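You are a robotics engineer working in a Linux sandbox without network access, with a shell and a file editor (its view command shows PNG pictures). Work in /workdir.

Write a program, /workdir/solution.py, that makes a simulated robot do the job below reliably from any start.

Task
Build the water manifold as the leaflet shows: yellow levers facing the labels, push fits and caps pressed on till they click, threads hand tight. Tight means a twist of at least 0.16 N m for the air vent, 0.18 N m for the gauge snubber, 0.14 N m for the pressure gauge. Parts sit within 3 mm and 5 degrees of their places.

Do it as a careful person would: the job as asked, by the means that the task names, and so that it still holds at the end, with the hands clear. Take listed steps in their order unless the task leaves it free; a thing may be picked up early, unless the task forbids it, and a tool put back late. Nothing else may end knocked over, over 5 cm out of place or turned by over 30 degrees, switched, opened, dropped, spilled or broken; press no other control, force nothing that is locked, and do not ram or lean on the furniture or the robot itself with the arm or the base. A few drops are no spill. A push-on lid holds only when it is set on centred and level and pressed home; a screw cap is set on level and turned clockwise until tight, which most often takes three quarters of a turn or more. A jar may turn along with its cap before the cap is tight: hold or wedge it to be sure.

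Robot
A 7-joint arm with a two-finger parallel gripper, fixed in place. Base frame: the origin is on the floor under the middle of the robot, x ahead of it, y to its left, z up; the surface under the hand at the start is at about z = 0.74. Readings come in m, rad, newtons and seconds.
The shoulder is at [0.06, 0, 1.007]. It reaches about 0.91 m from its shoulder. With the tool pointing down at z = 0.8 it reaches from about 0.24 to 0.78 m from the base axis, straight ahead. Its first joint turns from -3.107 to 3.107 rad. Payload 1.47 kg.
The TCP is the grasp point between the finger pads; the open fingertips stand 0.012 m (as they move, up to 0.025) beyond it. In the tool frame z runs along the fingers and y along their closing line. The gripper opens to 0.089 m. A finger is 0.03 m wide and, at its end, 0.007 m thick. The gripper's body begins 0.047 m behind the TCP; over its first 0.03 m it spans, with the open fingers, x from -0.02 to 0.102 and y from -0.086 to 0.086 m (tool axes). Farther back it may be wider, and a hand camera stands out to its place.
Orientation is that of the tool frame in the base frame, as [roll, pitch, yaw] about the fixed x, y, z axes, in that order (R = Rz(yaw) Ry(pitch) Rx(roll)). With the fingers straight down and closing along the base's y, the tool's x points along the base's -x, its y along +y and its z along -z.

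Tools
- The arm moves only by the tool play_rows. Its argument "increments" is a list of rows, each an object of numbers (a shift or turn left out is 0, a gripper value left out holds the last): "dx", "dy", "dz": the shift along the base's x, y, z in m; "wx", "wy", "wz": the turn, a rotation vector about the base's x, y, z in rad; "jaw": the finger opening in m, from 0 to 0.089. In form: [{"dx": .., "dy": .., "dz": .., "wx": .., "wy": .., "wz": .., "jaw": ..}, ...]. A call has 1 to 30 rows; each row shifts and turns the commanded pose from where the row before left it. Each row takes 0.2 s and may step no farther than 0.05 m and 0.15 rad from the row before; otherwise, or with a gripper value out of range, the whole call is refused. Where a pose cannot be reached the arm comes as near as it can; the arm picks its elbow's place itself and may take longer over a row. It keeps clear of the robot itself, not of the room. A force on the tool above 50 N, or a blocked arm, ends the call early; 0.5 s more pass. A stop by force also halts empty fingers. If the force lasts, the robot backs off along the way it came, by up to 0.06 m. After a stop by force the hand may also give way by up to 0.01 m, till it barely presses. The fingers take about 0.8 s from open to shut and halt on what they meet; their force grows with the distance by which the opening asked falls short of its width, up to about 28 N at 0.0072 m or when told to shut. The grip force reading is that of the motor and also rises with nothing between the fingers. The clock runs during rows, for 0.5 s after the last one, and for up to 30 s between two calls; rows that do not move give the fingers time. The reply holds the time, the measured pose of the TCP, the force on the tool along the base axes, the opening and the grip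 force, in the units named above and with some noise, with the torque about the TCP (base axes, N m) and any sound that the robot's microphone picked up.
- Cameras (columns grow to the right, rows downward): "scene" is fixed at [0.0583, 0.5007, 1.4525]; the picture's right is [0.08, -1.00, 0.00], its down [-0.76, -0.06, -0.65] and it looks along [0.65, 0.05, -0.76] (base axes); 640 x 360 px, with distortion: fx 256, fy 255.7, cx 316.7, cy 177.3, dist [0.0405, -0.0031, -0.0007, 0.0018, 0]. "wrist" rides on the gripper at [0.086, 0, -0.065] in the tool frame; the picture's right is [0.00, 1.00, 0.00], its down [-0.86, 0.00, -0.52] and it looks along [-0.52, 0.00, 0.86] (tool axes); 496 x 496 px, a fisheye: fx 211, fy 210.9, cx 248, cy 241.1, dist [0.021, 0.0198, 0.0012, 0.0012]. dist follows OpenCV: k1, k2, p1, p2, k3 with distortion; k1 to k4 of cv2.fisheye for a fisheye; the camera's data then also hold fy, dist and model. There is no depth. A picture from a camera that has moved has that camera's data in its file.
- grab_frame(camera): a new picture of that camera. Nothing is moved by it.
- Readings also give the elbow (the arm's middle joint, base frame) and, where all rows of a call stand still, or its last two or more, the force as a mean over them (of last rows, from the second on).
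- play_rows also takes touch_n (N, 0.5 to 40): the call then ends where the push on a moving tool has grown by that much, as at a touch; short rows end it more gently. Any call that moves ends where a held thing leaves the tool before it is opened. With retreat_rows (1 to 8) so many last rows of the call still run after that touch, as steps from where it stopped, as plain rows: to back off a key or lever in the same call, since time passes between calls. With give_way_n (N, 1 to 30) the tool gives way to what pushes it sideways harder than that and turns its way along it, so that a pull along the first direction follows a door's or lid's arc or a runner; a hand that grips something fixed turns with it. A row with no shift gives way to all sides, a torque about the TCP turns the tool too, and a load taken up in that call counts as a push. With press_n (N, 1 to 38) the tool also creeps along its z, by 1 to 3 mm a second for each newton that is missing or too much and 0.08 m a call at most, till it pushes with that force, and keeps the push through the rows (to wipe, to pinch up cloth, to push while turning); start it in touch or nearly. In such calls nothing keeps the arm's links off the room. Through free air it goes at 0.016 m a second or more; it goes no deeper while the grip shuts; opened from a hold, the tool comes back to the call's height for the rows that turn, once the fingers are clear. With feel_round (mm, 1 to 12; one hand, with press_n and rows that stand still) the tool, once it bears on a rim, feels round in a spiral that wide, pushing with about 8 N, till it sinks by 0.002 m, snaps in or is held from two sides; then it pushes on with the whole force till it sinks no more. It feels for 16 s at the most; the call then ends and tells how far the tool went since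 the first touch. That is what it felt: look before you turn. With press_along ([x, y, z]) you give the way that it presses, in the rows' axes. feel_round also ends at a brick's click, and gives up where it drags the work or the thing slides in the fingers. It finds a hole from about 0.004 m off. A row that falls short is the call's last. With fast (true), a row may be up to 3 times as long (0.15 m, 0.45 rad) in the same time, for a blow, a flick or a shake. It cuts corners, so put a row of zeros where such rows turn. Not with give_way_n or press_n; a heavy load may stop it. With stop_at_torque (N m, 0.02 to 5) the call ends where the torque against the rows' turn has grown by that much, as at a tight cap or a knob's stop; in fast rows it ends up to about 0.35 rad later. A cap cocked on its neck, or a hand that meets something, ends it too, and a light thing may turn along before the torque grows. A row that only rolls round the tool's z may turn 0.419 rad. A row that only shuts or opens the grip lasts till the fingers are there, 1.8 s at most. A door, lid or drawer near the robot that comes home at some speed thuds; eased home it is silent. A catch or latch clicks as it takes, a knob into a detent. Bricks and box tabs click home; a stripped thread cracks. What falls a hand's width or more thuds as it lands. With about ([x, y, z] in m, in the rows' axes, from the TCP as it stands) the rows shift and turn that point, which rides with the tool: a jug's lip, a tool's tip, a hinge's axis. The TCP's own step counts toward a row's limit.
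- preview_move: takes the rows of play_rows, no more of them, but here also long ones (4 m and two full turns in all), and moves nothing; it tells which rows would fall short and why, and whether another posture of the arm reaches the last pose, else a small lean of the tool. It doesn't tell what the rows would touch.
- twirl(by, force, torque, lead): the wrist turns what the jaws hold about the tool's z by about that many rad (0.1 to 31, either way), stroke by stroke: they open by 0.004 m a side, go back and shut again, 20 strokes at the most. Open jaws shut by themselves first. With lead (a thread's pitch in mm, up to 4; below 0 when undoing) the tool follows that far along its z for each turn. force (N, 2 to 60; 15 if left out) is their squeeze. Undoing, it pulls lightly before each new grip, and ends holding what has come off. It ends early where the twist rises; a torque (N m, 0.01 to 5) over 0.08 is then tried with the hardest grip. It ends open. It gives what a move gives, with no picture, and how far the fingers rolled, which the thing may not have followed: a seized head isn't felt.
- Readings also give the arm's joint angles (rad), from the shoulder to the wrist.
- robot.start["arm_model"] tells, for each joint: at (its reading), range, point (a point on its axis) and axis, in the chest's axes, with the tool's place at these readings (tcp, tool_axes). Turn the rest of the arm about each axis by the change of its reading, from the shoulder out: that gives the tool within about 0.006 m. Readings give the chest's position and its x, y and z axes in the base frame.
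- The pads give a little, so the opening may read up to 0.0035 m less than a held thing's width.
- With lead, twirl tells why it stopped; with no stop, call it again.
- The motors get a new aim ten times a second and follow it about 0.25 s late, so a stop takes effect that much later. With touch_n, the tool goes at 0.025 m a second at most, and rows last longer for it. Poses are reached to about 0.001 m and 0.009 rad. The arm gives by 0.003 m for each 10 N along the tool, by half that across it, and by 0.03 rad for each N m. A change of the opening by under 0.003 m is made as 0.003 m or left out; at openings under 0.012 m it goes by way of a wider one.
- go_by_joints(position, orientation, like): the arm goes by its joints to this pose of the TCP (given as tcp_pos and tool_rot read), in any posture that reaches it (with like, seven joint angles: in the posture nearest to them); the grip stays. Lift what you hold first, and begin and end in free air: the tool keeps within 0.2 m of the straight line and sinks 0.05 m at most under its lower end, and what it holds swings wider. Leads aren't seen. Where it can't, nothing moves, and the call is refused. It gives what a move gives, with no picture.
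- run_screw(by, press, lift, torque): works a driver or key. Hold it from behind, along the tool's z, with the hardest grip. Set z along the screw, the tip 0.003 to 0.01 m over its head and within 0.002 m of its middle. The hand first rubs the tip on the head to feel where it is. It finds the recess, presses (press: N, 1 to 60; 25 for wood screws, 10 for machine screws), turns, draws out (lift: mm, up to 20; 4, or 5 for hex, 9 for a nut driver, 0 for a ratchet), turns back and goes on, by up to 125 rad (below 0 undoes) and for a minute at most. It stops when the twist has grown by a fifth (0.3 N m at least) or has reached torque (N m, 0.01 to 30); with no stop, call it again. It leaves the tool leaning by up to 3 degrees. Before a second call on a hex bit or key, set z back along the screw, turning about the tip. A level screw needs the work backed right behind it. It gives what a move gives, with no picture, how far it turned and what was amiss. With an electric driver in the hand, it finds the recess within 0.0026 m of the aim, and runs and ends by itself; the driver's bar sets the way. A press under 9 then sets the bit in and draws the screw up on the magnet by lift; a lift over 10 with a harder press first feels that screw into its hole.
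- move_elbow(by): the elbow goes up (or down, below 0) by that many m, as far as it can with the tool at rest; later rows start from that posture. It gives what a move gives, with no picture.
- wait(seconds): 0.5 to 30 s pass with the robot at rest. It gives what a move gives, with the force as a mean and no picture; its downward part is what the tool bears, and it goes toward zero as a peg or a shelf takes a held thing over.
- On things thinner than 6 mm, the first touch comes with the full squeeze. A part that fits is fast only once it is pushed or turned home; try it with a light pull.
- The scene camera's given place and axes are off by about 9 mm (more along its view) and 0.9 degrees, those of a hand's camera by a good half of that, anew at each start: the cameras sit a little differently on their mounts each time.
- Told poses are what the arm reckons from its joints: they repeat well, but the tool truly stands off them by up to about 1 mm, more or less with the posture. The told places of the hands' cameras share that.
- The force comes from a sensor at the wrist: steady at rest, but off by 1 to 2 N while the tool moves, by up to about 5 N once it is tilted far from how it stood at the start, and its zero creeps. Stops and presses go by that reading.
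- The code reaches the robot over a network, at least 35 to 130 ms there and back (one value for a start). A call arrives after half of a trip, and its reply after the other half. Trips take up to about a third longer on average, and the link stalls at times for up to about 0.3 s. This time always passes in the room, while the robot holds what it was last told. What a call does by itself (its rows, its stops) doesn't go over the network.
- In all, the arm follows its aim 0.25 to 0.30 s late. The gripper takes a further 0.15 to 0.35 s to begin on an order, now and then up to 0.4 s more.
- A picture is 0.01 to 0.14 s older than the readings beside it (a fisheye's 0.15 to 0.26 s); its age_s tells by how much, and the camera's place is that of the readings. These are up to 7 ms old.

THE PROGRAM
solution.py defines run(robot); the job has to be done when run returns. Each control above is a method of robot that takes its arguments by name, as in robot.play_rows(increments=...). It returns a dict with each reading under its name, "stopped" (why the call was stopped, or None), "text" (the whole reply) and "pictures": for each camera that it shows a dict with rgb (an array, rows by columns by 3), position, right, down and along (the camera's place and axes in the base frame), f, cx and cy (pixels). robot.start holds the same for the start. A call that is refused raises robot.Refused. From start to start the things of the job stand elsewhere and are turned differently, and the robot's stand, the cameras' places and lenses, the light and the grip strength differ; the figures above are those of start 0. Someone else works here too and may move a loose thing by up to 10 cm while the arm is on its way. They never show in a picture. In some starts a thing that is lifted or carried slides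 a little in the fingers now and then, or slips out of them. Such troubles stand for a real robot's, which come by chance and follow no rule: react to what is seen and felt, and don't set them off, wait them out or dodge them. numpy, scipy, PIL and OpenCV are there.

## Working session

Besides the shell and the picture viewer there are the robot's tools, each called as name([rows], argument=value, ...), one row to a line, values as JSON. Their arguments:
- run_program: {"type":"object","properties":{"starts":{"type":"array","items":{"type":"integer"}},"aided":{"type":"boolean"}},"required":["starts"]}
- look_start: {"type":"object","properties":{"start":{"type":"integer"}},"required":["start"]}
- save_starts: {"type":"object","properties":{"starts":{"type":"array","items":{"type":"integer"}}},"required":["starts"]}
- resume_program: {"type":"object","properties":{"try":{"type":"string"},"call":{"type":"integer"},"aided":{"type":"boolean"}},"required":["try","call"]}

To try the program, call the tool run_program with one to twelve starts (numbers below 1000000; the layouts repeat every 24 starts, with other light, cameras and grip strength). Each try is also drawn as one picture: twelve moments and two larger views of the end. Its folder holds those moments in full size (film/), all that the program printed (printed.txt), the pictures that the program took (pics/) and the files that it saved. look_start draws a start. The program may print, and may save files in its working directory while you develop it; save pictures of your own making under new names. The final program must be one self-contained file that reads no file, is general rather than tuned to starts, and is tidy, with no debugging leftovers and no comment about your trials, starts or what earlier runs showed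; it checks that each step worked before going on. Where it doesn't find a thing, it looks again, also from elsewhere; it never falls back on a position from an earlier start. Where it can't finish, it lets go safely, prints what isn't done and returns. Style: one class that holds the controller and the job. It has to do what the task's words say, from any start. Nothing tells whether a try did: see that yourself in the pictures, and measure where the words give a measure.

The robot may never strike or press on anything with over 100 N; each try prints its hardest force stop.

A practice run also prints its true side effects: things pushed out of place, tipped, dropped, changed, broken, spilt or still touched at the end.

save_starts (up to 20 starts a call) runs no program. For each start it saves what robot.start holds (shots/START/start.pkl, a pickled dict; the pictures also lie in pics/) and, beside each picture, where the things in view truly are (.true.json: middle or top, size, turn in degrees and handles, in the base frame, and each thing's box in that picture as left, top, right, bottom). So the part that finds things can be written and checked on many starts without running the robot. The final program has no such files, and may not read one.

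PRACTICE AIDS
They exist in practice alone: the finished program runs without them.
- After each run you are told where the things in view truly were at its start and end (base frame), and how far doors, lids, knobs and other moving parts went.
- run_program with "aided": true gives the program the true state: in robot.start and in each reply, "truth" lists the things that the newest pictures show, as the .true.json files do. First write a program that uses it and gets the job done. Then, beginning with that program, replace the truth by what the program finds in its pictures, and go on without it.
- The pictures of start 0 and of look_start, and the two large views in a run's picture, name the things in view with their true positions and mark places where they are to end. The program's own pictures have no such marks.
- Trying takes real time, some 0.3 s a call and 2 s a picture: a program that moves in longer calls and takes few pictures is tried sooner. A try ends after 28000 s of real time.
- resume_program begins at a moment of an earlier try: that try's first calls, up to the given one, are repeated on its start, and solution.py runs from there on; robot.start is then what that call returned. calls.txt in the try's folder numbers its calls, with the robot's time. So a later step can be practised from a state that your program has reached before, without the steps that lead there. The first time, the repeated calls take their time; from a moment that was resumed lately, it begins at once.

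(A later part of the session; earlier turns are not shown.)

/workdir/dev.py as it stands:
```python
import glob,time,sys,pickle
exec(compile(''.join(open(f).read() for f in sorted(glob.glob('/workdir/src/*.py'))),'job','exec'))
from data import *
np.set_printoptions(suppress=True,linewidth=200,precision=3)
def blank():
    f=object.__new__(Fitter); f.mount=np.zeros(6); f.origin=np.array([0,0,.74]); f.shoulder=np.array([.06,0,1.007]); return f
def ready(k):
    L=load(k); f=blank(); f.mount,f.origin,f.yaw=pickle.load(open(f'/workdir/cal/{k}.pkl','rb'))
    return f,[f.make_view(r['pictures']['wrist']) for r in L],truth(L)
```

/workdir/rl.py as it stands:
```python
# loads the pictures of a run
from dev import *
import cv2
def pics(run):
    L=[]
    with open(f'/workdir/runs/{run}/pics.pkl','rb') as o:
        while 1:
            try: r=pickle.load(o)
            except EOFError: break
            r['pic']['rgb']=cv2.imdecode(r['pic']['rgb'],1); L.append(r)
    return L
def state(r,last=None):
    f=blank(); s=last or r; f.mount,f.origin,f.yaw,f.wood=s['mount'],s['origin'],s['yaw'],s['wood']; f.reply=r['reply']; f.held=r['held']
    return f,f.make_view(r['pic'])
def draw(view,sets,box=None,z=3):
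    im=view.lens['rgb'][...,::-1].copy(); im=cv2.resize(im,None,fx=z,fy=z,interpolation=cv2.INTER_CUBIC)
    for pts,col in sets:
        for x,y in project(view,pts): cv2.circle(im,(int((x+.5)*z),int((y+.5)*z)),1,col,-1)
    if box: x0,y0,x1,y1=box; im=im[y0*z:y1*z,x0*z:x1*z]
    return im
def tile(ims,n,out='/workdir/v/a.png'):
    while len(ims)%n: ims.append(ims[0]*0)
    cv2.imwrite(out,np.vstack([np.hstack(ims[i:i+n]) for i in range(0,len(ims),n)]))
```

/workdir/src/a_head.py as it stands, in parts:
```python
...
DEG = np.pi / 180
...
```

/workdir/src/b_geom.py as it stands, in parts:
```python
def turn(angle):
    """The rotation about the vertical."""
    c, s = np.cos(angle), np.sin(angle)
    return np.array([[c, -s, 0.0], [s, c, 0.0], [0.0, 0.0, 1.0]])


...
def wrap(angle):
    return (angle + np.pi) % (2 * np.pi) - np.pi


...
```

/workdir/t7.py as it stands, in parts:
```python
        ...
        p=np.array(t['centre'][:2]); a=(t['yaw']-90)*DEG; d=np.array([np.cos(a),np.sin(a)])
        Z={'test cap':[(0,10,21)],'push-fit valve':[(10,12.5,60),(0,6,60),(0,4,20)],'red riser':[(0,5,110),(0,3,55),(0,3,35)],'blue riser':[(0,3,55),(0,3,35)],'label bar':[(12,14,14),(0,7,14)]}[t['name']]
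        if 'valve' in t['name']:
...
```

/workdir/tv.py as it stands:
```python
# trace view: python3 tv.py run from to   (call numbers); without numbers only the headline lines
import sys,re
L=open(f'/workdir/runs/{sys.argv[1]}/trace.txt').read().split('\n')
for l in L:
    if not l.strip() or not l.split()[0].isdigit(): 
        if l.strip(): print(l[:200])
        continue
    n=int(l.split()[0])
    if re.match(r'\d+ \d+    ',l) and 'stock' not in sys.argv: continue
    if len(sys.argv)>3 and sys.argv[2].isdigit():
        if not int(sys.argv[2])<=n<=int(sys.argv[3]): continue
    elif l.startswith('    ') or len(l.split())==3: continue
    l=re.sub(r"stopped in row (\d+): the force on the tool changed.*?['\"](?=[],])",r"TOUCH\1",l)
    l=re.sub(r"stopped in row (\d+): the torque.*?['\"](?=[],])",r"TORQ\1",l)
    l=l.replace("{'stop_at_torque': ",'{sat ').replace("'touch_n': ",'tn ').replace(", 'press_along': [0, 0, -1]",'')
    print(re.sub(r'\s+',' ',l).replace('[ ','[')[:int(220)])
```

```bash
cd /workdir; for s in 26 27 29; do echo == $s; python3 tv.py 020_start$s | grep -v "HOLD.*yaw -\?0\.[012]$" | grep -v '^  \|^Trace\|^[A-Z]\|SCREWED\|in fit' | sed 's/ yaw -\?[0-9.]* tilt 0.0 >/ >/; s/ tilt 0.0//; s/ahead 0 flat 0 //; s/push-fit //; s/str 0 foot.*yaw/yaw/; s/^\([0-9]*\) [0-9]*/\1/; s/ > \[.*\]//' | grep -v "gauge\|air vent\|vent cap"| cut -c1-120; done
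```

```text
== 26
48 STOCK 20 origin [378.6 604.2 740. ] yaw 0.00 mount [-0.7 -6.8 10.9 -0.8 -1.6 -2.1]
218 MOVE fit valve [-295.1 -202.5 0. ] lean 25 h 34 head -50 cost 2.1
221 LOCATE valve 0.26 [0. 0.4 0. ]
229 TRUE valve off [-1.1 0.7 0.6] yaw 1.5 tilt 0
229 HOLD valve yaw 3.6
246 INSPECT ('valve [-102.6 0. 56.9] yaw -1.7', 'rise -1.1', '0.36') clicked True
246 MOVE fit valve [-29.2 -220.7 0. ] lean 25 h 43 head -170 cost 4.9
249 LOCATE valve 0.26 [-0.5 -0.8 0. ]
256 TRUE valve off [-1.5 0.9 -0.1] yaw -3.5 tilt 1
256 HOLD valve yaw -2.4
273 INSPECT ('valve [-52.7 0. 56.1] yaw -3.2', 'rise -1.9', '0.35') clicked True
273 MOVE fit valve [-114.7 -224.3 0. ] lean 25 h 43 head -166 cost 5.0
276 LOCATE valve 0.29 [-0. -0.7 0. ]
283 TRUE valve off [-1.4 0.3 0.3] yaw -0.4 tilt 0
283 HOLD valve yaw 1.5
301 INSPECT ('valve [-3. 0. 56.] yaw -0.9', 'rise -2.0', '0.36') clicked True
301 MOVE fit valve [-40.9 -61.3 0. ] lean 12 h 43 head 32 cost 7.5
306 LOCATE valve 0.28 [-0.2 -0.1 0. ]
313 TRUE valve off [0.9 -0.2 0.1] yaw -0.1 tilt 0
313 HOLD valve yaw 0.9
332 INSPECT ('valve [47.3 0. 57.2] yaw 7.3', 'rise -0.8', '0.34') clicked True
332 MOVE aside valve [-192.1 154.5 0. ] lean 38 h 34 ahead 0 flat 1 head -32 cost 18.1
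335 LOCATE valve 0.20 [-0.5 1.2 0. ]
342 TRUE valve off [-0.2 0.4 -0.3] yaw 0.0 tilt 0
346 MOVE fit valve [-88. -224. 0.] lean 25 h 34 head 0 cost 3.5
350 LOCATE valve 0.25 [0.9 -0.2 0. ]
359 TRUE valve off [-0. 0.7 0.3] yaw -0.2 tilt 0
359 HOLD valve yaw 0.8
376 INSPECT ('valve [97.2 0. 56.7] yaw -1.3', 'rise -1.3', '0.34') clicked True
376 MOVE fit red riser [-95.7 -129.2 8. ] lean 25 h 50 head -75 cost 0.5
379 LOCATE red riser 0.07 [-2.6 -0.3 0. ]
386 TRUE red riser off [1.8 0.4 0.2] yaw 1.6 tilt 0
400 INSPECT ('red riser [-101.5 0. 87.8] yaw 0.0', 'rise -10.2', '0.20') clicked True
400 MOVE fit red riser [-191.6 -131.4 8. ] lean 25 h 50 head -75 cost 1.3
403 LOCATE red riser 0.06 [-2.9 -0.4 0. ]
410 TRUE red riser off [2.6 0.2 -0.4] yaw 1.6 tilt 1
423 INSPECT ('red riser [-54. 0. 85.2] yaw 0.0', 'rise -12.8', '0.19') clicked True
423 MOVE fit blue riser [-47.1 -128.2 8. ] lean 25 h 50 head -30 cost 0.7
426 LOCATE blue riser 0.05 [-1.9 -1.8 0. ]
426 TROUBLE in pick the blue riser isn't where it was
428 MOVE fit blue riser [-49. -130. 8.] lean 25 h 50 head -30 cost 0.7
431 LOCATE blue riser 0.06 [0.2 0.2 0. ]
431 TROUBLE in pick the blue riser isn't where it was
433 MOVE fit blue riser [-48.8 -129.9 8. ] lean 25 h 50 head -30 cost 0.6
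436 LOCATE blue riser 0.06 [-0.2 -0.2 0. ]
436 TROUBLE in pick the blue riser isn't where it was
438 MOVE fit label bar [137. -90.3 0. ] lean 0 h 3 ahead 0 flat 1 head -90 cost 5.3
441 LOCATE label bar 0.33 [0.1 0.2 0. ]
448 TRUE label bar off [-0.2 -0.1 -0.4] yaw 0.1 tilt 1
457 INSPECT ('label bar [-3. 0. 116.5] yaw 0.0', 'rise -1.5', '0.36') clicked False
479 INSPECT ('label bar [-2.9 0. 117.2] yaw 0.0', 'rise -0.8', '0.36') clicked False
479 MOVE fit test cap [89.8 -206.9 0. ] lean 25 h 4 head -45 cost 0.1
482 LOCATE test cap 0.18 [0.2 0. 0. ]
493 TRUE test cap off [-0.1 0. 0.4] yaw 98.4 tilt 0
504 INSPECT ('test cap [-102.8 0. 181.8] yaw 0.0', 'rise -5.2', '0.33') clicked True
504 MOVE fit test cap [133.6 -268. 0. ] lean 25 h 4 head -52 cost 0.7
507 LOCATE test cap 0.19 [0.2 -0.1 0. ]
512 TROUBLE in enter the test cap isn't between the fingers
514 MOVE fit test cap [268.1 -226.5 0. ] lean 25 h 4 head -60 cost 0.6
517 LOCATE test cap 0.24 [0.2 0.2 0. ]
524 TRUE test cap off [0.1 -0.4 -0.6] yaw -42.1 tilt 0
534 INSPECT None clicked False
534 TROUBLE in install the test cap isn't on its seat
536 MOVE fit test cap [54.3 -272.3 0. ] lean 25 h 4 head -38 cost 0.6
539 LOCATE test cap 0.17 [0.4 -0.1 0. ]
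546 TRUE test cap off [0. -0.1 0.3] yaw -179.5 tilt 0
555 INSPECT None clicked False
555 TROUBLE in install the test cap isn't on its seat
557 MOVE fit test cap [-170.8 -64.1 0. ] lean 25 h 9 head 30 cost 3.9
560 LOCATE test cap 0.32 [-0.2 -0.4 0. ]
562 TROUBLE in pick the hand met something on its way to the test cap
== 27
54 STOCK 20 origin [483. 373.3 740. ] yaw 315.03 mount [2.2 -3.5 -3. 7. -1.4 -6.6]
194 MOVE fit valve [25.1 -164.3 0. ] lean 25 h 34 head 27 cost 1.8
197 LOCATE valve 0.27 [-0.1 0.5 0. ]
206 TRUE valve off [-1.4 0.2 -0.2] yaw 0.9 tilt 0
206 HOLD valve yaw 0.6
222 INSPECT ('valve [-102.6 -0. 57. ] yaw 0.4', 'rise -1.0', '0.35') clicked True
222 MOVE fit valve [2.8 -227.6 0. ] lean 25 h 34 head 56 cost 3.2
225 LOCATE valve 0.17 [-0.2 0.4 0. ]
234 TRUE valve off [-0.8 0.1 -0.3] yaw -0.9 tilt 0
234 HOLD valve yaw -0.3
252 INSPECT ('valve [-52.9 -0. 57.9] yaw 0.1', 'rise -0.1', '0.35') clicked True
252 MOVE fit valve [69. -238.2 0. ] lean 25 h 34 head 99 cost 3.7
255 LOCATE valve 0.24 [-0.6 -0.3 0. ]
265 TRUE valve off [-2.2 0.6 -0.9] yaw 0.0 tilt 0
281 INSPECT ('valve [-2.9 0. 58.6] yaw -0.4', 'rise 0.6', '0.36') clicked True
281 MOVE fit valve [-248.6 -13.3 0. ] lean 25 h 34 head -100 cost 3.9
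284 LOCATE valve 0.24 [0.2 -0.4 0. ]
== 29
52 STOCK 20 origin [481.5 443.2 740. ] yaw 315.05 mount [0.1 1.3 12.2 -4.4 -0.9 -12.8]
199 MOVE fit valve [-156.8 -249. 0. ] lean 25 h 34 head 66 cost 1.9
202 LOCATE valve 0.17 [-1.1 0.6 0. ]
211 TRUE valve off [-0.6 -0.1 -0.5] yaw 0.1 tilt 0
227 INSPECT ('valve [-102.8 0. 56.6] yaw -0.1', 'rise -1.4', '0.33') clicked True
227 MOVE fit valve [60.4 -167.6 0. ] lean 25 h 34 head 39 cost 3.2
230 LOCATE valve 0.23 [-0.4 0.7 0. ]
239 TRUE valve off [-0.3 -0. -0.6] yaw 0.7 tilt 0
257 INSPECT ('valve [-52.7 0. 56.2] yaw 1.6', 'rise -1.8', '0.35') clicked True
257 MOVE fit valve [-123.6 62.5 0. ] lean 12 h 34 head -3 cost 4.3
260 LOCATE valve 0.24 [-0.1 0.7 0. ]
267 TRUE valve off [1. -0.6 -0.5] yaw 1.1 tilt 0
267 HOLD valve yaw 0.9
284 INSPECT ('valve [-2.8 -0. 56.8] yaw 0.5', 'rise -1.2', '0.34') clicked True
284 MOVE fit valve [-162.1 -77.4 0. ] lean 38 h 43 head -94 cost 10.4
287 LOCATE valve 0.37 [0.1 0.1 0. ]
294 TRUE valve off [-0.6 0.6 0.1] yaw -0.8 tilt 1
294 HOLD valve yaw -4.7
310 INSPECT ('valve [47.3 -0. 57.3] yaw 3.8', 'rise -0.7', '0.34') clicked True
310 MOVE fit valve [-179.4 113.8 0. ] lean 12 h 34 ahead 8 flat 0 head 30 cost 10.9
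315 LOCATE valve 0.21 [0.2 0.3 0. ]
322 TRUE valve off [1.1 0.5 0.6] yaw 0.1 tilt 0
322 HOLD valve yaw 1.5
337 INSPECT ('valve [98.2 0. 57.6] yaw -8.3', 'rise -0.4', '0.30') clicked True
337 MOVE fit red riser [-190.4 -143.3 8. ] lean 25 h 50 head 75 cost 0.5
340 LOCATE red riser 0.04 [-2. 1. 0.]
340 TROUBLE in pick the red riser isn't where it was
342 MOVE fit red riser [-192.4 -142.4 8. ] lean 25 h 50 head 67 cost 0.7
345 LOCATE red riser 0.05 [-0.7 0.3 0. ]
345 TROUBLE in pick the red riser isn't where it was
347 MOVE fit blue riser [-46.5 -139.9 8. ] lean 25 h 50 head 7 cost 0.4
350 LOCATE blue riser 0.08 [-0. 2.1 0. ]
357 TRUE blue riser off [-1.1 -0.5 0.2] yaw -43.1 tilt 0
371 INSPECT ('blue riser [-2.3 -0. 93. ] yaw 0.0', 'rise -5.0', '0.27') clicked True
371 MOVE fit blue riser [-238.4 -144.3 8. ] lean 25 h 50 head 30 cost 0.5
374 LOCATE blue riser 0.09 [-1.2 2.2 0. ]
381 TRUE blue riser off [-1.5 -0.2 -0.2] yaw -43.4 tilt 1
388 TROUBLE in enter the blue riser doesn't go on
395 TRUE blue riser off [-3.8 -0.3 0.8] yaw -46.1 tilt 4
399 MOVE fit blue riser [-142.3 -142.2 8. ] lean 25 h 50 head 15 cost 0.6
403 LOCATE blue riser 0.07 [-0.9 2.7 0. ]
410 TRUE blue riser off [-1.8 -0.3 0. ] yaw -43.3 tilt 1
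415 TROUBLE in enter the blue riser doesn't go on
421 TRUE blue riser off [-2.8 -0.3 1.1] yaw -40.0 tilt 5
425 MOVE aside label bar [163.4 -74. 0. ] lean 0 h 3 ahead 0 flat 1 head -88 cost 4.3
429 LOCATE label bar 0.18 [0. 0.1 0. ]
437 TRUE label bar off [0.1 1. -0.1] yaw -1.0 tilt 0
443 TROUBLE in put_down the spot isn't free
448 TRUE label bar off [0.9 0.6 5.7] yaw 0.2 tilt 5
452 TROUBLE in put_down the spot isn't free
452 MOVE fit test cap [153. -270.5 0. ] lean 25 h 4 head -23 cost 0.1
456 LOCATE test cap 0.30 [0.2 -0.4 0. ]
460 TROUBLE in pick the label bar isn't between the fingers
462 MOVE fit test cap [153.2 -270.8 0. ] lean 25 h 4 head -23 cost 0.3
465 LOCATE test cap 0.15 [-0.2 0.2 0. ]
473 TRUE test cap off [1.2 -0.1 0.4] yaw 163.8 tilt 0
486 INSPECT ('test cap [-52.6 0. 195.4] yaw 0.0', 'rise 8.4', '0.11') clicked False
494 INSPECT ('test cap [-52.7 -0. 195. ] yaw 0.0', 'rise 8.0', '0.10') clicked False
494 MOVE fit test cap [51.3 -235.8 0. ] lean 25 h 4 head -8 cost 0.4
497 LOCATE test cap 0.00 [-2.3 -6.1 0. ]
497 TROUBLE in pick the test cap isn't where it was
499 MOVE fit test cap [49.1 -241.9 0. ] lean 25 h 4 head -8 cost 0.5
502 LOCATE test cap 0.02 [-1.1 -1.2 0. ]
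502 TROUBLE in pick the test cap isn't where it was
504 MOVE fit test cap [48. -243.2 0. ] lean 25 h 4 head -8 cost 0.6
507 LOCATE test cap 0.03 [-7.2 0.2 0. ]
507 TROUBLE in pick the test cap isn't where it was
```

```bash
cd /workdir; cat > t24.py <<'EOF'
from rl import *
for run in sys.argv[1:]:
    L=pics(run); f,_=state(L[-1]); hist={}
    for r in L[16:]:
        for t in r['truth']:
            q=(t['centre']-f.origin)@turn(f.yaw)*1e3
            if 'valve' in t['name'] and abs(q[1])<8 and abs(q[0])<120 and q[2]<125:
                k=int(round((q[0]+103)/50)); y=round(wrap(t['yaw']*DEG-f.yaw)/DEG); h=hist.setdefault(k,[])
                if not h or h[-1][1]!=y or len(h)<2: h.append((r['n'],y))
    print(run,hist)
EOF
python3 t24.py 020_start0 020_start25 020_start26 020_start27 020_start29; python3 tv.py 020_start0 268 291;  python3 tv.py 020_start29 322 337; python3 tv.py 020_start26 313 332
```

```text
020_start0 {0: [(209, 0), (230, -2)], 1: [(240, 22), (258, 12), (379, 8)], 2: [(268, 2), (291, -8)], 3: [(301, 0), (318, -1)], 4: [(329, 0), (349, -5)]}
020_start25 {0: [(215, -1), (232, -3)], 1: [(242, 0), (262, -4), (372, -7)], 2: [(274, 0), (289, -4)], 3: [(299, 0), (317, -3), (428, -8)], 4: [(330, 0), (346, -1), (452, -5)]}
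020_start26 {0: [(229, 2), (246, -2)], 1: [(256, -3), (273, -3), (423, -4)], 2: [(283, 0), (301, -1)], 3: [(313, 0), (332, 7)], 4: [(359, 0), (376, -1)]}
020_start27 {0: [(206, 1), (222, 0)], 1: [(234, -1), (252, 0)], 2: [(265, 0), (281, 0)]}
020_start29 {0: [(211, 0), (227, 0)], 1: [(239, 1), (257, 1)], 2: [(267, 1), (284, 0), (371, -4)], 3: [(294, -1), (310, 3), (395, 0)], 4: [(322, 0), (337, -8), (421, -10)]}
268 609 TRUE push-fit valve off [-0.3 1.2 0.2] yaw 1.5 tilt 1
268 609 HOLD valve str 0 foot fw -0.1 up -0.5 tilt -0.1 yaw 3.0
 269 610.3 1 foot [-2.5 -0.6 81.9] e [-0. -0.2 0.4] F [0.3 -0.2 -0.1] T 0.01 g 26.8 j3 -0.1 
 270 611.1 1 foot [-2.5 -0.7 81.6] e [-0.1 -0.8 0.1] F [0.2 0. -0.1] T 0.02 g 26.8 j3 -0.1 
 271 611.9 1 foot [-3.5 -0.1 81.2] e [-0.5 -0.3 -0.3] F [0. -0.2 -0.2] T 0.02 g 26.8 j3 -0.1 
 272 612.7 1 foot [-2.6 0.9 82.5] e [0.5 -0.1 1. ] F [-0.1 -0.1 0. ] T 0.01 g 26.8 j3 -0.1 
 273 613.4 1 foot [-3.6 0.1 81.5] e [-0. 0.4 -0. ] F [-0.3 -0.2 -0.1] T 0.0 g 26.8 j3 -0.1 
 274 614.9 1 {tn 4} foot [-2.8 0.4 71.1] e [0.7 -0. 13.1] F [0.5 0.5 0.8] T 0.01 g 26.8 j3 -0.1 ["TOUCH1]
274 615 press
 275 615.7 1 foot [-2.8 0.4 71.1] e [0.4 -0.2 4. ] F [0.2 -0.4 4. ] T 0.0 g 26.8 j3 -0.1 
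 276 616.5 1 foot [-2.9 1.7 70.4] e [1.2 0.7 7.3] F [-0.8 -0.4 7.2] T 0.01 g 26.8 j3 -0.0 
 277 617.3 1 foot [-3. 1.8 64. ] e [1.2 0.8 4.9] F [0.2 0.5 4.8] T -0.01 g 26.8 j3 -0.0 
 278 618.1 1 foot [-2.9 2.1 63.8] e [1.3 0.8 8.7] F [-1.4 -0.7 8.9] T -0.01 g 26.8 j3 -0.0 
 279 618.9 1 foot [-3.1 2.7 63.7] e [1.6 1.2 12.5] F [-1.7 -1.5 12.8] T 0.02 g 26.8 j3 -0.0 
 280 619.7 1 foot [-3.3 3.2 63.6] e [2. 1.8 15.8] F [-3. -2.7 15.8] T 0.06 g 26.8 j3 -0.0 
 281 620.5 1 foot [-3.5 3.8 63.4] e [2.4 2.3 18.5] F [-2.9 -2.2 18.4] T 0.06 g 26.8 j3 -0.0 
 282 621.3 1 foot [-3.5 3.9 62.8] e [2.7 2.6 20.3] F [-3.2 -1.8 20. ] T 0.09 g 26.4 j3 -0.0 
 283 622.0 1 foot [-3.4 3.5 59.9] e [3. 2.6 19.6] F [-1.7 -1.1 18.8] T 0.04 g 26.4 j3 -0.0 
 284 622.8 1 foot [-3.4 3.6 59.1] e [3.2 2.7 21.2] F [-1.6 -1.2 20.6] T 0.07 g 26.4 j3 -0.0 
 285 623.6 1 foot [-3.3 2.7 53.7] e [3.1 2.4 17.9] F [-1.9 -1.1 17.7] T 0.01 g 26.0 j3 -0.0 ['heard: snap']
 286 624.4 1 foot [-3.3 2.5 53.7] e [-0.1 -0. -0. ] F [0.5 0.7 0.1] T -0.04 g 26.0 j3 -0.0 
 287 625.6 1 tcp [-3.6 -3.9 126.5] e [-0.2 0.2 0.9] F [0. -0.2 0.9] T 0.0 g 35.6 j3 -0.0 
 288 626.8 1 tcp [-3.1 -3.8 154.9] e [0.3 -0.1 0.8] F [0.3 -0.5 1.4] T 0.04 g 35.6 j3 -0.0 
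 289 629.6 7 tcp [-3.4 -145.3 145.9] e [-0.2 0.4 -0. ] F [0.4 -0.2 0.8] T 0.02 g 88.8 j3 -0.0 
291 631 INSPECT ('valve [-2.7 0. 57.2] yaw -7.8 tilt 0.0', 'rise -0.8', '0.36') clicked True
291 631 MOVE fit valve [-239.6 -217.5 0. ] yaw -1.3 tilt 0.0 > [47. -0. 58.] lean 25 h 34 ahead 0 flat 0 head -1 cost 3.0
291 631 pick
Traceback (most recent call last):
  File "solution.py", line 1415, in run
    try: f.run()
         ~~~~~^^
  File "solution.py", line 1340, in run
    self.fit(seat)
    ~~~~~~~~^^^^^^
  File "solution.py", line 1409, in _fit2
    try: _fit(s, seat)
         ~~~~^^^^^^^^^
  File "solution.py", line 1383, in w
    try: r = fn(s, *a, **k)
             ~~^^^^^^^^^^^^
  File "solution.py", line 1324, in fit
    way, fits = self.next_move(seat)
                ~~~~~~~~~~~~~~^^^^^^
  File "solution.py", line 1383, in w
    try: r = fn(s, *a, **k)
             ~~^^^^^^^^^^^^
  File "solution.py", line 1076, in next_move
    if not self.within_grasp(part, self.obstacles_at(self.open_seats(part.name)[-1], part), TIGHT + 1):
                                                     ~~~~~~~~~~~~~~~~~~~~~~~~~~^^^^
IndexError: list index out of range
322 718 TRUE push-fit valve off [1.1 0.5 0.6] yaw 0.1 tilt 0
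322 718 HOLD valve str 0 foot fw 0.1 up -0.5 tilt 0.0 yaw 1.5
 323 718.6 1 foot [97.5 0.4 81.7] e [0.6 -0. 0.2] F [-0.4 0.2 0.1] T 0.02 g 26.9 j3 0.6 
 324 719.5 1 foot [97.2 0.5 81.9] e [0.9 0.2 0.4] F [-0.3 0.1 -0.1] T 0.01 g 26.9 j3 0.6 
 325 720.7 1 {tn 4} foot [97.3 0.8 74.9] e [1.2 0.3 17.3] F [0.8 0. 0.3] T 0.01 g 26.9 j3 0.6 ["TOUCH1]
 326 724.3 2 {'press_n': 9, 'feel_round': 4} foot [97.1 1.1 64. ] e [2.2 0.2 -11. ] F [0.8 0.3 0.7] T 0.02 g 26.9 j3 0.6 ['the tool went since the first touch: [0.0012, -0.0005, -0.0075]', 'stopped in row 2: it sank and 
326 724 press
 327 725.1 1 foot [97.1 1. 64.1] e [0. 0. 4.5] F [-0.9 -1. 5.7] T 0.04 g 26.9 j3 0.6 
 328 725.9 1 foot [97.3 1.2 63.7] e [0.5 0.1 8.1] F [-1.9 -1.7 10.9] T 0.03 g 26.9 j3 0.6 
 329 726.8 1 foot [98.3 2.7 62. ] e [2.1 0.6 10.2] F [-0.4 -1.3 13.6] T 0.08 g 26.4 j3 0.6 
 330 727.6 1 foot [98.3 2.7 61.5] e [2.2 0.7 12.9] F [-1.3 -1.6 17. ] T 0.06 g 26.4 j3 0.6 
 331 728.4 1 foot [97.9 2.8 55.3] e [2.2 1.1 9.4] F [0.6 0.1 12.2] T 0.03 g 25.9 j3 0.6 ['heard: snap']
 332 729.2 1 foot [97.9 2.7 54.9] e [-0.1 0. -0.4] F [0.5 0.5 -0.6] T 0.02 g 25.9 j3 0.6 
 333 730.6 1 tcp [103.3 12.7 117.9] e [0.1 0.2 0.6] F [-0.2 0.3 1. ] T 0.02 g 35.5 j3 0.6 
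 334 732.3 1 tcp [103.4 12.6 155.6] e [0.1 0.1 -0.6] F [-0.2 -0.1 0.4] T 0.01 g 35.5 j3 0.6 
 335 738.5 24 tcp [97.1 -145.1 140.6] e [0.3 0.1 0.4] F [-0.2 0. 1.4] T 0.01 g 88.8 j3 0.6 
337 740 INSPECT ('valve [98.2 0. 57.6] yaw -8.3 tilt 0.0', 'rise -0.4', '0.30') clicked True
337 740 MOVE fit red riser [-190.4 -143.3 8. ] yaw 44.9 tilt 0.0 > [-103. 0. 98.] lean 25 h 50 ahead 0 flat 0 head 75 cost 0.5
337 740 pick
313 714 TRUE push-fit valve off [0.9 -0.2 0.1] yaw -0.1 tilt 0
313 714 HOLD valve str 0 foot fw -0.4 up 0.0 tilt 0.0 yaw 0.9
 314 714.6 1 foot [47.2 0.3 81.5] e [0.3 0. 0. ] F [-0.2 0.3 0.3] T 0.02 g 26.8 j3 0.0 
 315 716.1 1 {tn 4} foot [46.5 1. 72.5] e [-0.4 0.6 14.5] F [0. 1.1 0.1] T 0.02 g 26.8 j3 0.0 ["TOUCH1]
315 716 press
 316 717.0 1 foot [46.6 0.8 71.7] e [-0.1 0.2 3.2] F [-1.8 0.1 4.4] T 0.02 g 26.8 j3 0.0 
 317 717.8 1 foot [46.8 2.2 70.1] e [0.3 1.4 5.6] F [-1.6 -0.2 6.9] T 0.02 g 26.8 j3 0.0 
 318 718.7 1 foot [46.5 1.6 64.2] e [0.2 0.8 3.7] F [-1.2 0.5 5.1] T 0.01 g 26.8 j3 0.0 
 319 719.6 1 foot [46.6 1.8 63.9] e [0.3 0.8 7.4] F [-1.7 -1.5 9.3] T 0.02 g 26.8 j3 0.0 
 320 720.5 1 foot [46.8 2.5 63.8] e [0.6 1.3 11.2] F [-2.6 -2.3 13.9] T 0.02 g 26.8 j3 0.0 
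 321 721.4 1 foot [47. 3.1 63.7] e [1. 1.9 14.3] F [-3.3 -3.1 16.9] T -0.01 g 26.8 j3 0.0 
 322 722.3 1 foot [47. 3.3 62.9] e [1.5 2.5 16.2] F [-2.9 -2.7 17.9] T -0.05 g 26.8 j3 0.0 
 323 723.1 1 foot [46.7 2.9 59.2] e [1.5 2.5 15. ] F [-1.4 -1.3 16.1] T -0.04 g 26.4 j3 0.0 
 324 724.0 1 foot [47.3 2.9 57.6] e [2.2 2.7 16.2] F [-0.9 -0.9 17.5] T -0.02 g 26.0 j3 0.0 
 325 724.9 1 foot [47.2 3.2 57.5] e [2.3 2.9 18.7] F [-2.2 -2.5 20.3] T 0.01 g 26.0 j3 0.0 
 326 725.8 1 foot [47.4 2.7 52.3] e [2.7 3. 15.6] F [-1.2 -1.2 16.4] T 0.0 g 26.0 j3 0.0 ['heard: snap']
 327 726.7 1 foot [47.3 2.8 52.2] e [0. -0.1 -0.1] F [0. 0.4 1.1] T 0.0 g 26.0 j3 0.0 
 328 727.7 1 tcp [46.1 -1.9 123.3] e [0. -0.1 -0.2] F [-0.3 0. 0.9] T 0.02 g 35.6 j3 0.0 
 329 729.6 1 tcp [46.1 -1.5 150.2] e [0. 0.3 -1.6] F [-0.3 0.1 1. ] T 0.01 g 35.6 j3 0.0 
 330 733.5 8 tcp [47. -145.7 140.2] e [0. -0.3 -0. ] F [-0.4 0. 1.1] T 0.02 g 88.8 j3 0.3 
332 735 INSPECT ('valve [47.3 0. 57.2] yaw 7.3 tilt 0.0', 'rise -0.8', '0.34') clicked True
332 735 MOVE aside valve [-192.1 154.5 0. ] yaw -121.7 tilt 0.0 > [-88. -224. 0.] lean 38 h 34 ahead 0 flat 1 head -32 cost 18.1
332 735 pick
```

```bash
cd /workdir; python3 tv.py 020_start26 505 513; python3 tv.py 020_start25 452 465;  python3 tv.py 020_start29 425 444; python3 tv.py 020_start27 281 291 | grep -v "^  [A-Z~ ]"| head -12; python3 - <<'EOF'
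from rl import *
for r in pics('020_start27')[-3:]: print(r['n'],r['reply']['joint angles'])
EOF
```

```text
 505 1008.4 12 tcp [129.1 -271.5 89.7] e [0.1 -0.1 0.2] F [-0.1 -0.1 -0.2] T 0.03 g 88.8 j3 -0.2 
507 1010 LOCATE test cap 0.19 [0.2 -0.1 0. ]
 508 1011.6 2 tcp [128.9 -271.5 89.6] e [-0.3 -0. 0.1] F [-0.3 -0.1 0. ] T 0.02 g 34.4 j3 -0.2 
 509 1014.6 2 {tn 5} tcp [129.2 -271.7 32.8] e [0. -0.2 -0.2] F [-0.1 0.2 0.1] T 0.02 g 34.4 j3 -0.0 
 510 1016.1 1 tcp [128.9 -271.3 32.6] e [-0.3 0.2 -0.4] F [-0.3 0.2 0.1] T 0.01 g 24.8 j3 -0.0 
 511 1017.3 3 foot [133. -267.6 28.1] e [-0.8 0.3 -0.3] F [-0.1 -0.1 0.1] T 0.04 g 24.8 j3 -0.2 
511 1017 enter
 512 1020.3 15 foot [45.2 -101.4 172.9] e [98.2 -101.7 -39.1] F [-0.5 0. -0.5] T 0.02 g 0.0 j3 -0.6 ['stopped in row 9: the held thing left the tool; the commanded pose is now the measured one']
512 1020 TROUBLE in enter the test cap isn't between the fingers
512 1020 recover
 513 1021.6 1 tcp [40.4 -104.6 205.5] e [0.2 0.1 0. ] F [-0.2 -0.3 -0.3] T 0.04 g 10.0 j3 -0.6 
452 919 INSPECT ('blue riser [99.8 0. 92.4] yaw 0.0 tilt 0.0', 'rise -5.6', '0.26') clicked True
452 919 MOVE aside label bar [163.8 -89.7 0. ] yaw -0.2 tilt 0.0 > [-184. -236. 0.] lean 0 h 3 ahead 0 flat 1 head 90 cost 3.4
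452 919 pick
 453 924.5 17 tcp [129.2 -89.2 183.5] e [0.5 -0. -0.5] F [0.3 -0.4 1. ] T 0.0 g 88.9 j3 0.1 
455 926 LOCATE label bar 0.42 [-0.8 0. 0. ]
 456 927.6 4 tcp [128.2 -89.8 96. ] e [-0.2 -0.3 -0. ] F [0.3 -0.7 1. ] T 0.01 g 41.6 j3 0.1 
 457 930.9 2 {tn 5} tcp [128. -89.6 27.9] e [-0.2 -0. 0. ] F [0.3 -0.5 1. ] T 0.01 g 41.6 j3 0.1 
 458 932.3 1 tcp [127.9 -89.7 27.8] e [-0.3 -0. -0.1] F [0.4 -0.7 0.9] T 0.01 g 31.8 j3 0.1 
 459 933.5 3 foot [163.4 -89.6 28.2] e [-0. -0. 0.] F [0.6 -0.7 0.2] T 0.0 g 31.8 j3 0.1 
459 934 put_down
 460 938.2 19 foot [-185.6 -232.1 28.2] e [1.6 3.5 11.5] F [1.4 -5.7 26.8] T 0.13 g 32.5 j3 0.5 
 461 939.3 1 foot [-186.3 -232.3 26.7] e [1.2 3.9 10.2] F [-0.1 -2.7 4.3] T 0.04 g 32.5 j3 0.5 ['stopped in row 1: the force on the tool passed its limit at 50 N (the readings are from after the stop); the commanded pose
461 939 TROUBLE in put_down the arm was stopped: stopped in row 1: the force on the tool passed its limit at 50 N (the readings are from after the stop); the commanded pose is now the measured one
461 939 recover
 462 940.1 1 foot [-186.4 -231.7 26.8] e [0.3 0.5 0.1] F [0.1 -1.2 1.5] T 0.04 g 32.5 j3 0.5 
 463 941.9 1 {tn 12} foot [-186.6 -232.1 56.4] e [-0.1 0.3 -0.3] F [0.3 -0.3 0.1] T 0.0 g 32.5 j3 0.5 
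463 942 put_down
 464 944.7 6 foot [-183.9 -235.3 27.1] e [0.4 0.4 10. ] F [0.6 -0.4 2.1] T 0.01 g 32.5 j3 0.6 ['stopped in row 6: the force on the tool passed its limit at 50 N (the readings are from after the stop); the commanded pose 
464 945 TROUBLE in put_down the arm was stopped: stopped in row 6: the force on the tool passed its limit at 50 N (the readings are from after the stop); the commanded pose is now the measured one
464 945 MOVE fit test cap [132.3 -167.6 0. ] yaw 44.9 tilt 0.0 > [-103. -0. 187.] lean 25 h 4 ahead 0 flat 0 head -23 cost 0.0
464 945 pick
 465 946.8 2 foot [-184.3 -235.1 76. ] e [-0.1 0.4 -0.1] F [0.2 -0.1 0.2] T 0.01 g 32.5 j3 0.6 
 425 915.7 1 tcp [137.9 -144.5 78.9] e [0.1 0. -0.1] F [0.3 -0.1 0. ] T 0.05 g 26.9 j3 -0.0 
425 916 TROUBLE in fit the blue riser couldn't be fitted
425 916 MOVE aside label bar [163.4 -74. 0. ] yaw 1.6 tilt 0.0 > [116. -188. 0.] lean 0 h 3 ahead 0 flat 1 head -88 cost 4.3
425 916 pick
 426 918.3 1 tcp [137.8 -144.6 89.3] e [-0.1 0. -0.3] F [0.1 0.1 0.3] T 0.03 g 26.9 j3 0.0 
 427 922.3 13 tcp [234.1 -71.1 84.6] e [1.2 0.1 0.3] F [0.5 0.1 0.3] T 0.01 g 88.3 j3 0.1 
429 923 LOCATE label bar 0.18 [0. 0.1 0. ]
 430 925.1 2 tcp [234. -71.5 84.5] e [0.9 0. 0.2] F [0.3 0. 0.1] T 0.02 g 42.0 j3 0.1 
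 431 926.0 1 tcp [232.8 -72.2 84.4] e [0.2 0.3 0.1] F [0.3 0. 0.1] T 0.01 g 42.0 j3 0.1 
 432 928.8 2 {tn 5} tcp [233. -72.5 27.6] e [0.1 0. -0.2] F [0.1 0.1 -0.1] T 0.01 g 42.0 j3 0.1 
 433 930.3 1 tcp [232.8 -72.7 27.3] e [-0.2 0. -0.5] F [0.3 0.1 -0.1] T 0.02 g 31.9 j3 0.1 
 434 931.5 3 foot [163.9 -74.3 28.7] e [0.2 -0.2 0.3] F [0.3 0.1 -1.1] T 0.01 g 31.9 j3 0.1 
434 932 put_down
 435 934.3 10 foot [116.3 -187.5 16.8] e [0.7 0.2 -0.3] F [0.1 0. -0.7] T 0.02 g 31.9 j3 0.1 
437 935 TRUE label bar off [0.1 1. -0.1] yaw -1.0 tilt 0
437 935 HOLD label bar str 0 foot fw -0.1 up 0.3 tilt -0.0 yaw 0.0
 438 936.3 1 foot [116.7 -186.8 15.4] e [1.7 0.1 4.3] F [-1.1 -0.4 8. ] T 0.07 g 31.9 j3 0.1 
 439 937.2 1 foot [116.8 -186.7 15.2] e [2.7 0.4 4.2] F [-0.7 -0.3 7.9] T 0.06 g 31.9 j3 0.1 
 440 938.0 1 foot [116.5 -186.6 15.2] e [3.3 0.7 4.4] F [0.8 -0.1 7.3] T -0.03 g 31.9 j3 0.1 
 441 938.8 1 foot [116.2 -187.1 15.2] e [3.5 0.9 4.5] F [1.6 1. 6.4] T -0.09 g 31.9 j3 0.1 
 442 939.6 1 foot [115.6 -188.1 15.3] e [3. 1. 4.6] F [1.7 0.6 6.4] T -0.07 g 31.9 j3 0.1 
 443 940.6 1 {tn 4} foot [115.7 -189.9 13.8] e [1.8 0.1 27.1] F [0.2 -0.1 -0.2] T 0.01 g 31.9 j3 0.1 ["TOUCH1]
443 941 TROUBLE in put_down the spot isn't free
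443 941 recover
 444 941.5 1 foot [116.6 -189.3 13.9] e [1. -0.4 0. ] F [-0.1 0.1 -0.1] T 0.02 g 31.9 j3 0.1 
281 659 INSPECT ('valve [-2.9 0. 58.6] yaw -0.4 tilt 0.0', 'rise 0.6', '0.36') clicked True
281 659 MOVE fit valve [-248.6 -13.3 0. ] yaw -100.0 tilt 0.0 > [47. -0. 58.] lean 25 h 34 ahead 0 flat 0 head -100 cost 3.9
281 659 pick
 282 665.6 17 tcp [-254.1 -12.4 114.9] e [-0.1 -0.1 1.9] F [0.6 0.2 1.4] T -0.05 g 88.9 j3 2.2 
284 667 LOCATE valve 0.24 [0.2 -0.4 0. ]
 285 668.4 2 tcp [-254. -12.9 98.6] e [-0.1 -0.1 2. ] F [0.6 0.3 1.4] T -0.04 g 37.1 j3 2.3 
 286 670.4 1 {tn 5} tcp [-254.4 -12.9 62.8] e [-0.4 0.1 1.8] F [0.6 0. 1.4] T -0.03 g 37.1 j3 2.3 
 287 671.9 1 tcp [-254.3 -12.9 62.8] e [-0.3 0.1 1.8] F [0.8 -0.2 1.5] T -0.03 g 26.9 j3 2.3 
 288 673.1 3 foot [-247.8 -14.2 28.5] e [0. -0.6 2.3] F [0.7 0.4 0.3] T -0.06 g 26.9 j3 2.2 
288 673 enter
 289 678.7 22 foot [-193.9 -164.5 258.8] e [-0.1 -0.1 1.3] F [0.5 0.1 0.5] T -0.03 g 26.9 j3 2.3 
Traceback (most recent call last):
265 [0.578, 0.164, 0.148, 2.253, 0.0, 0.288, -0.065]
281 [0.606, -0.264, 0.148, 2.773, 0.33, 0.152, -0.34]
284 [-1.299, -0.97, 2.231, 1.267, 0.337, 1.412, 1.984]
```

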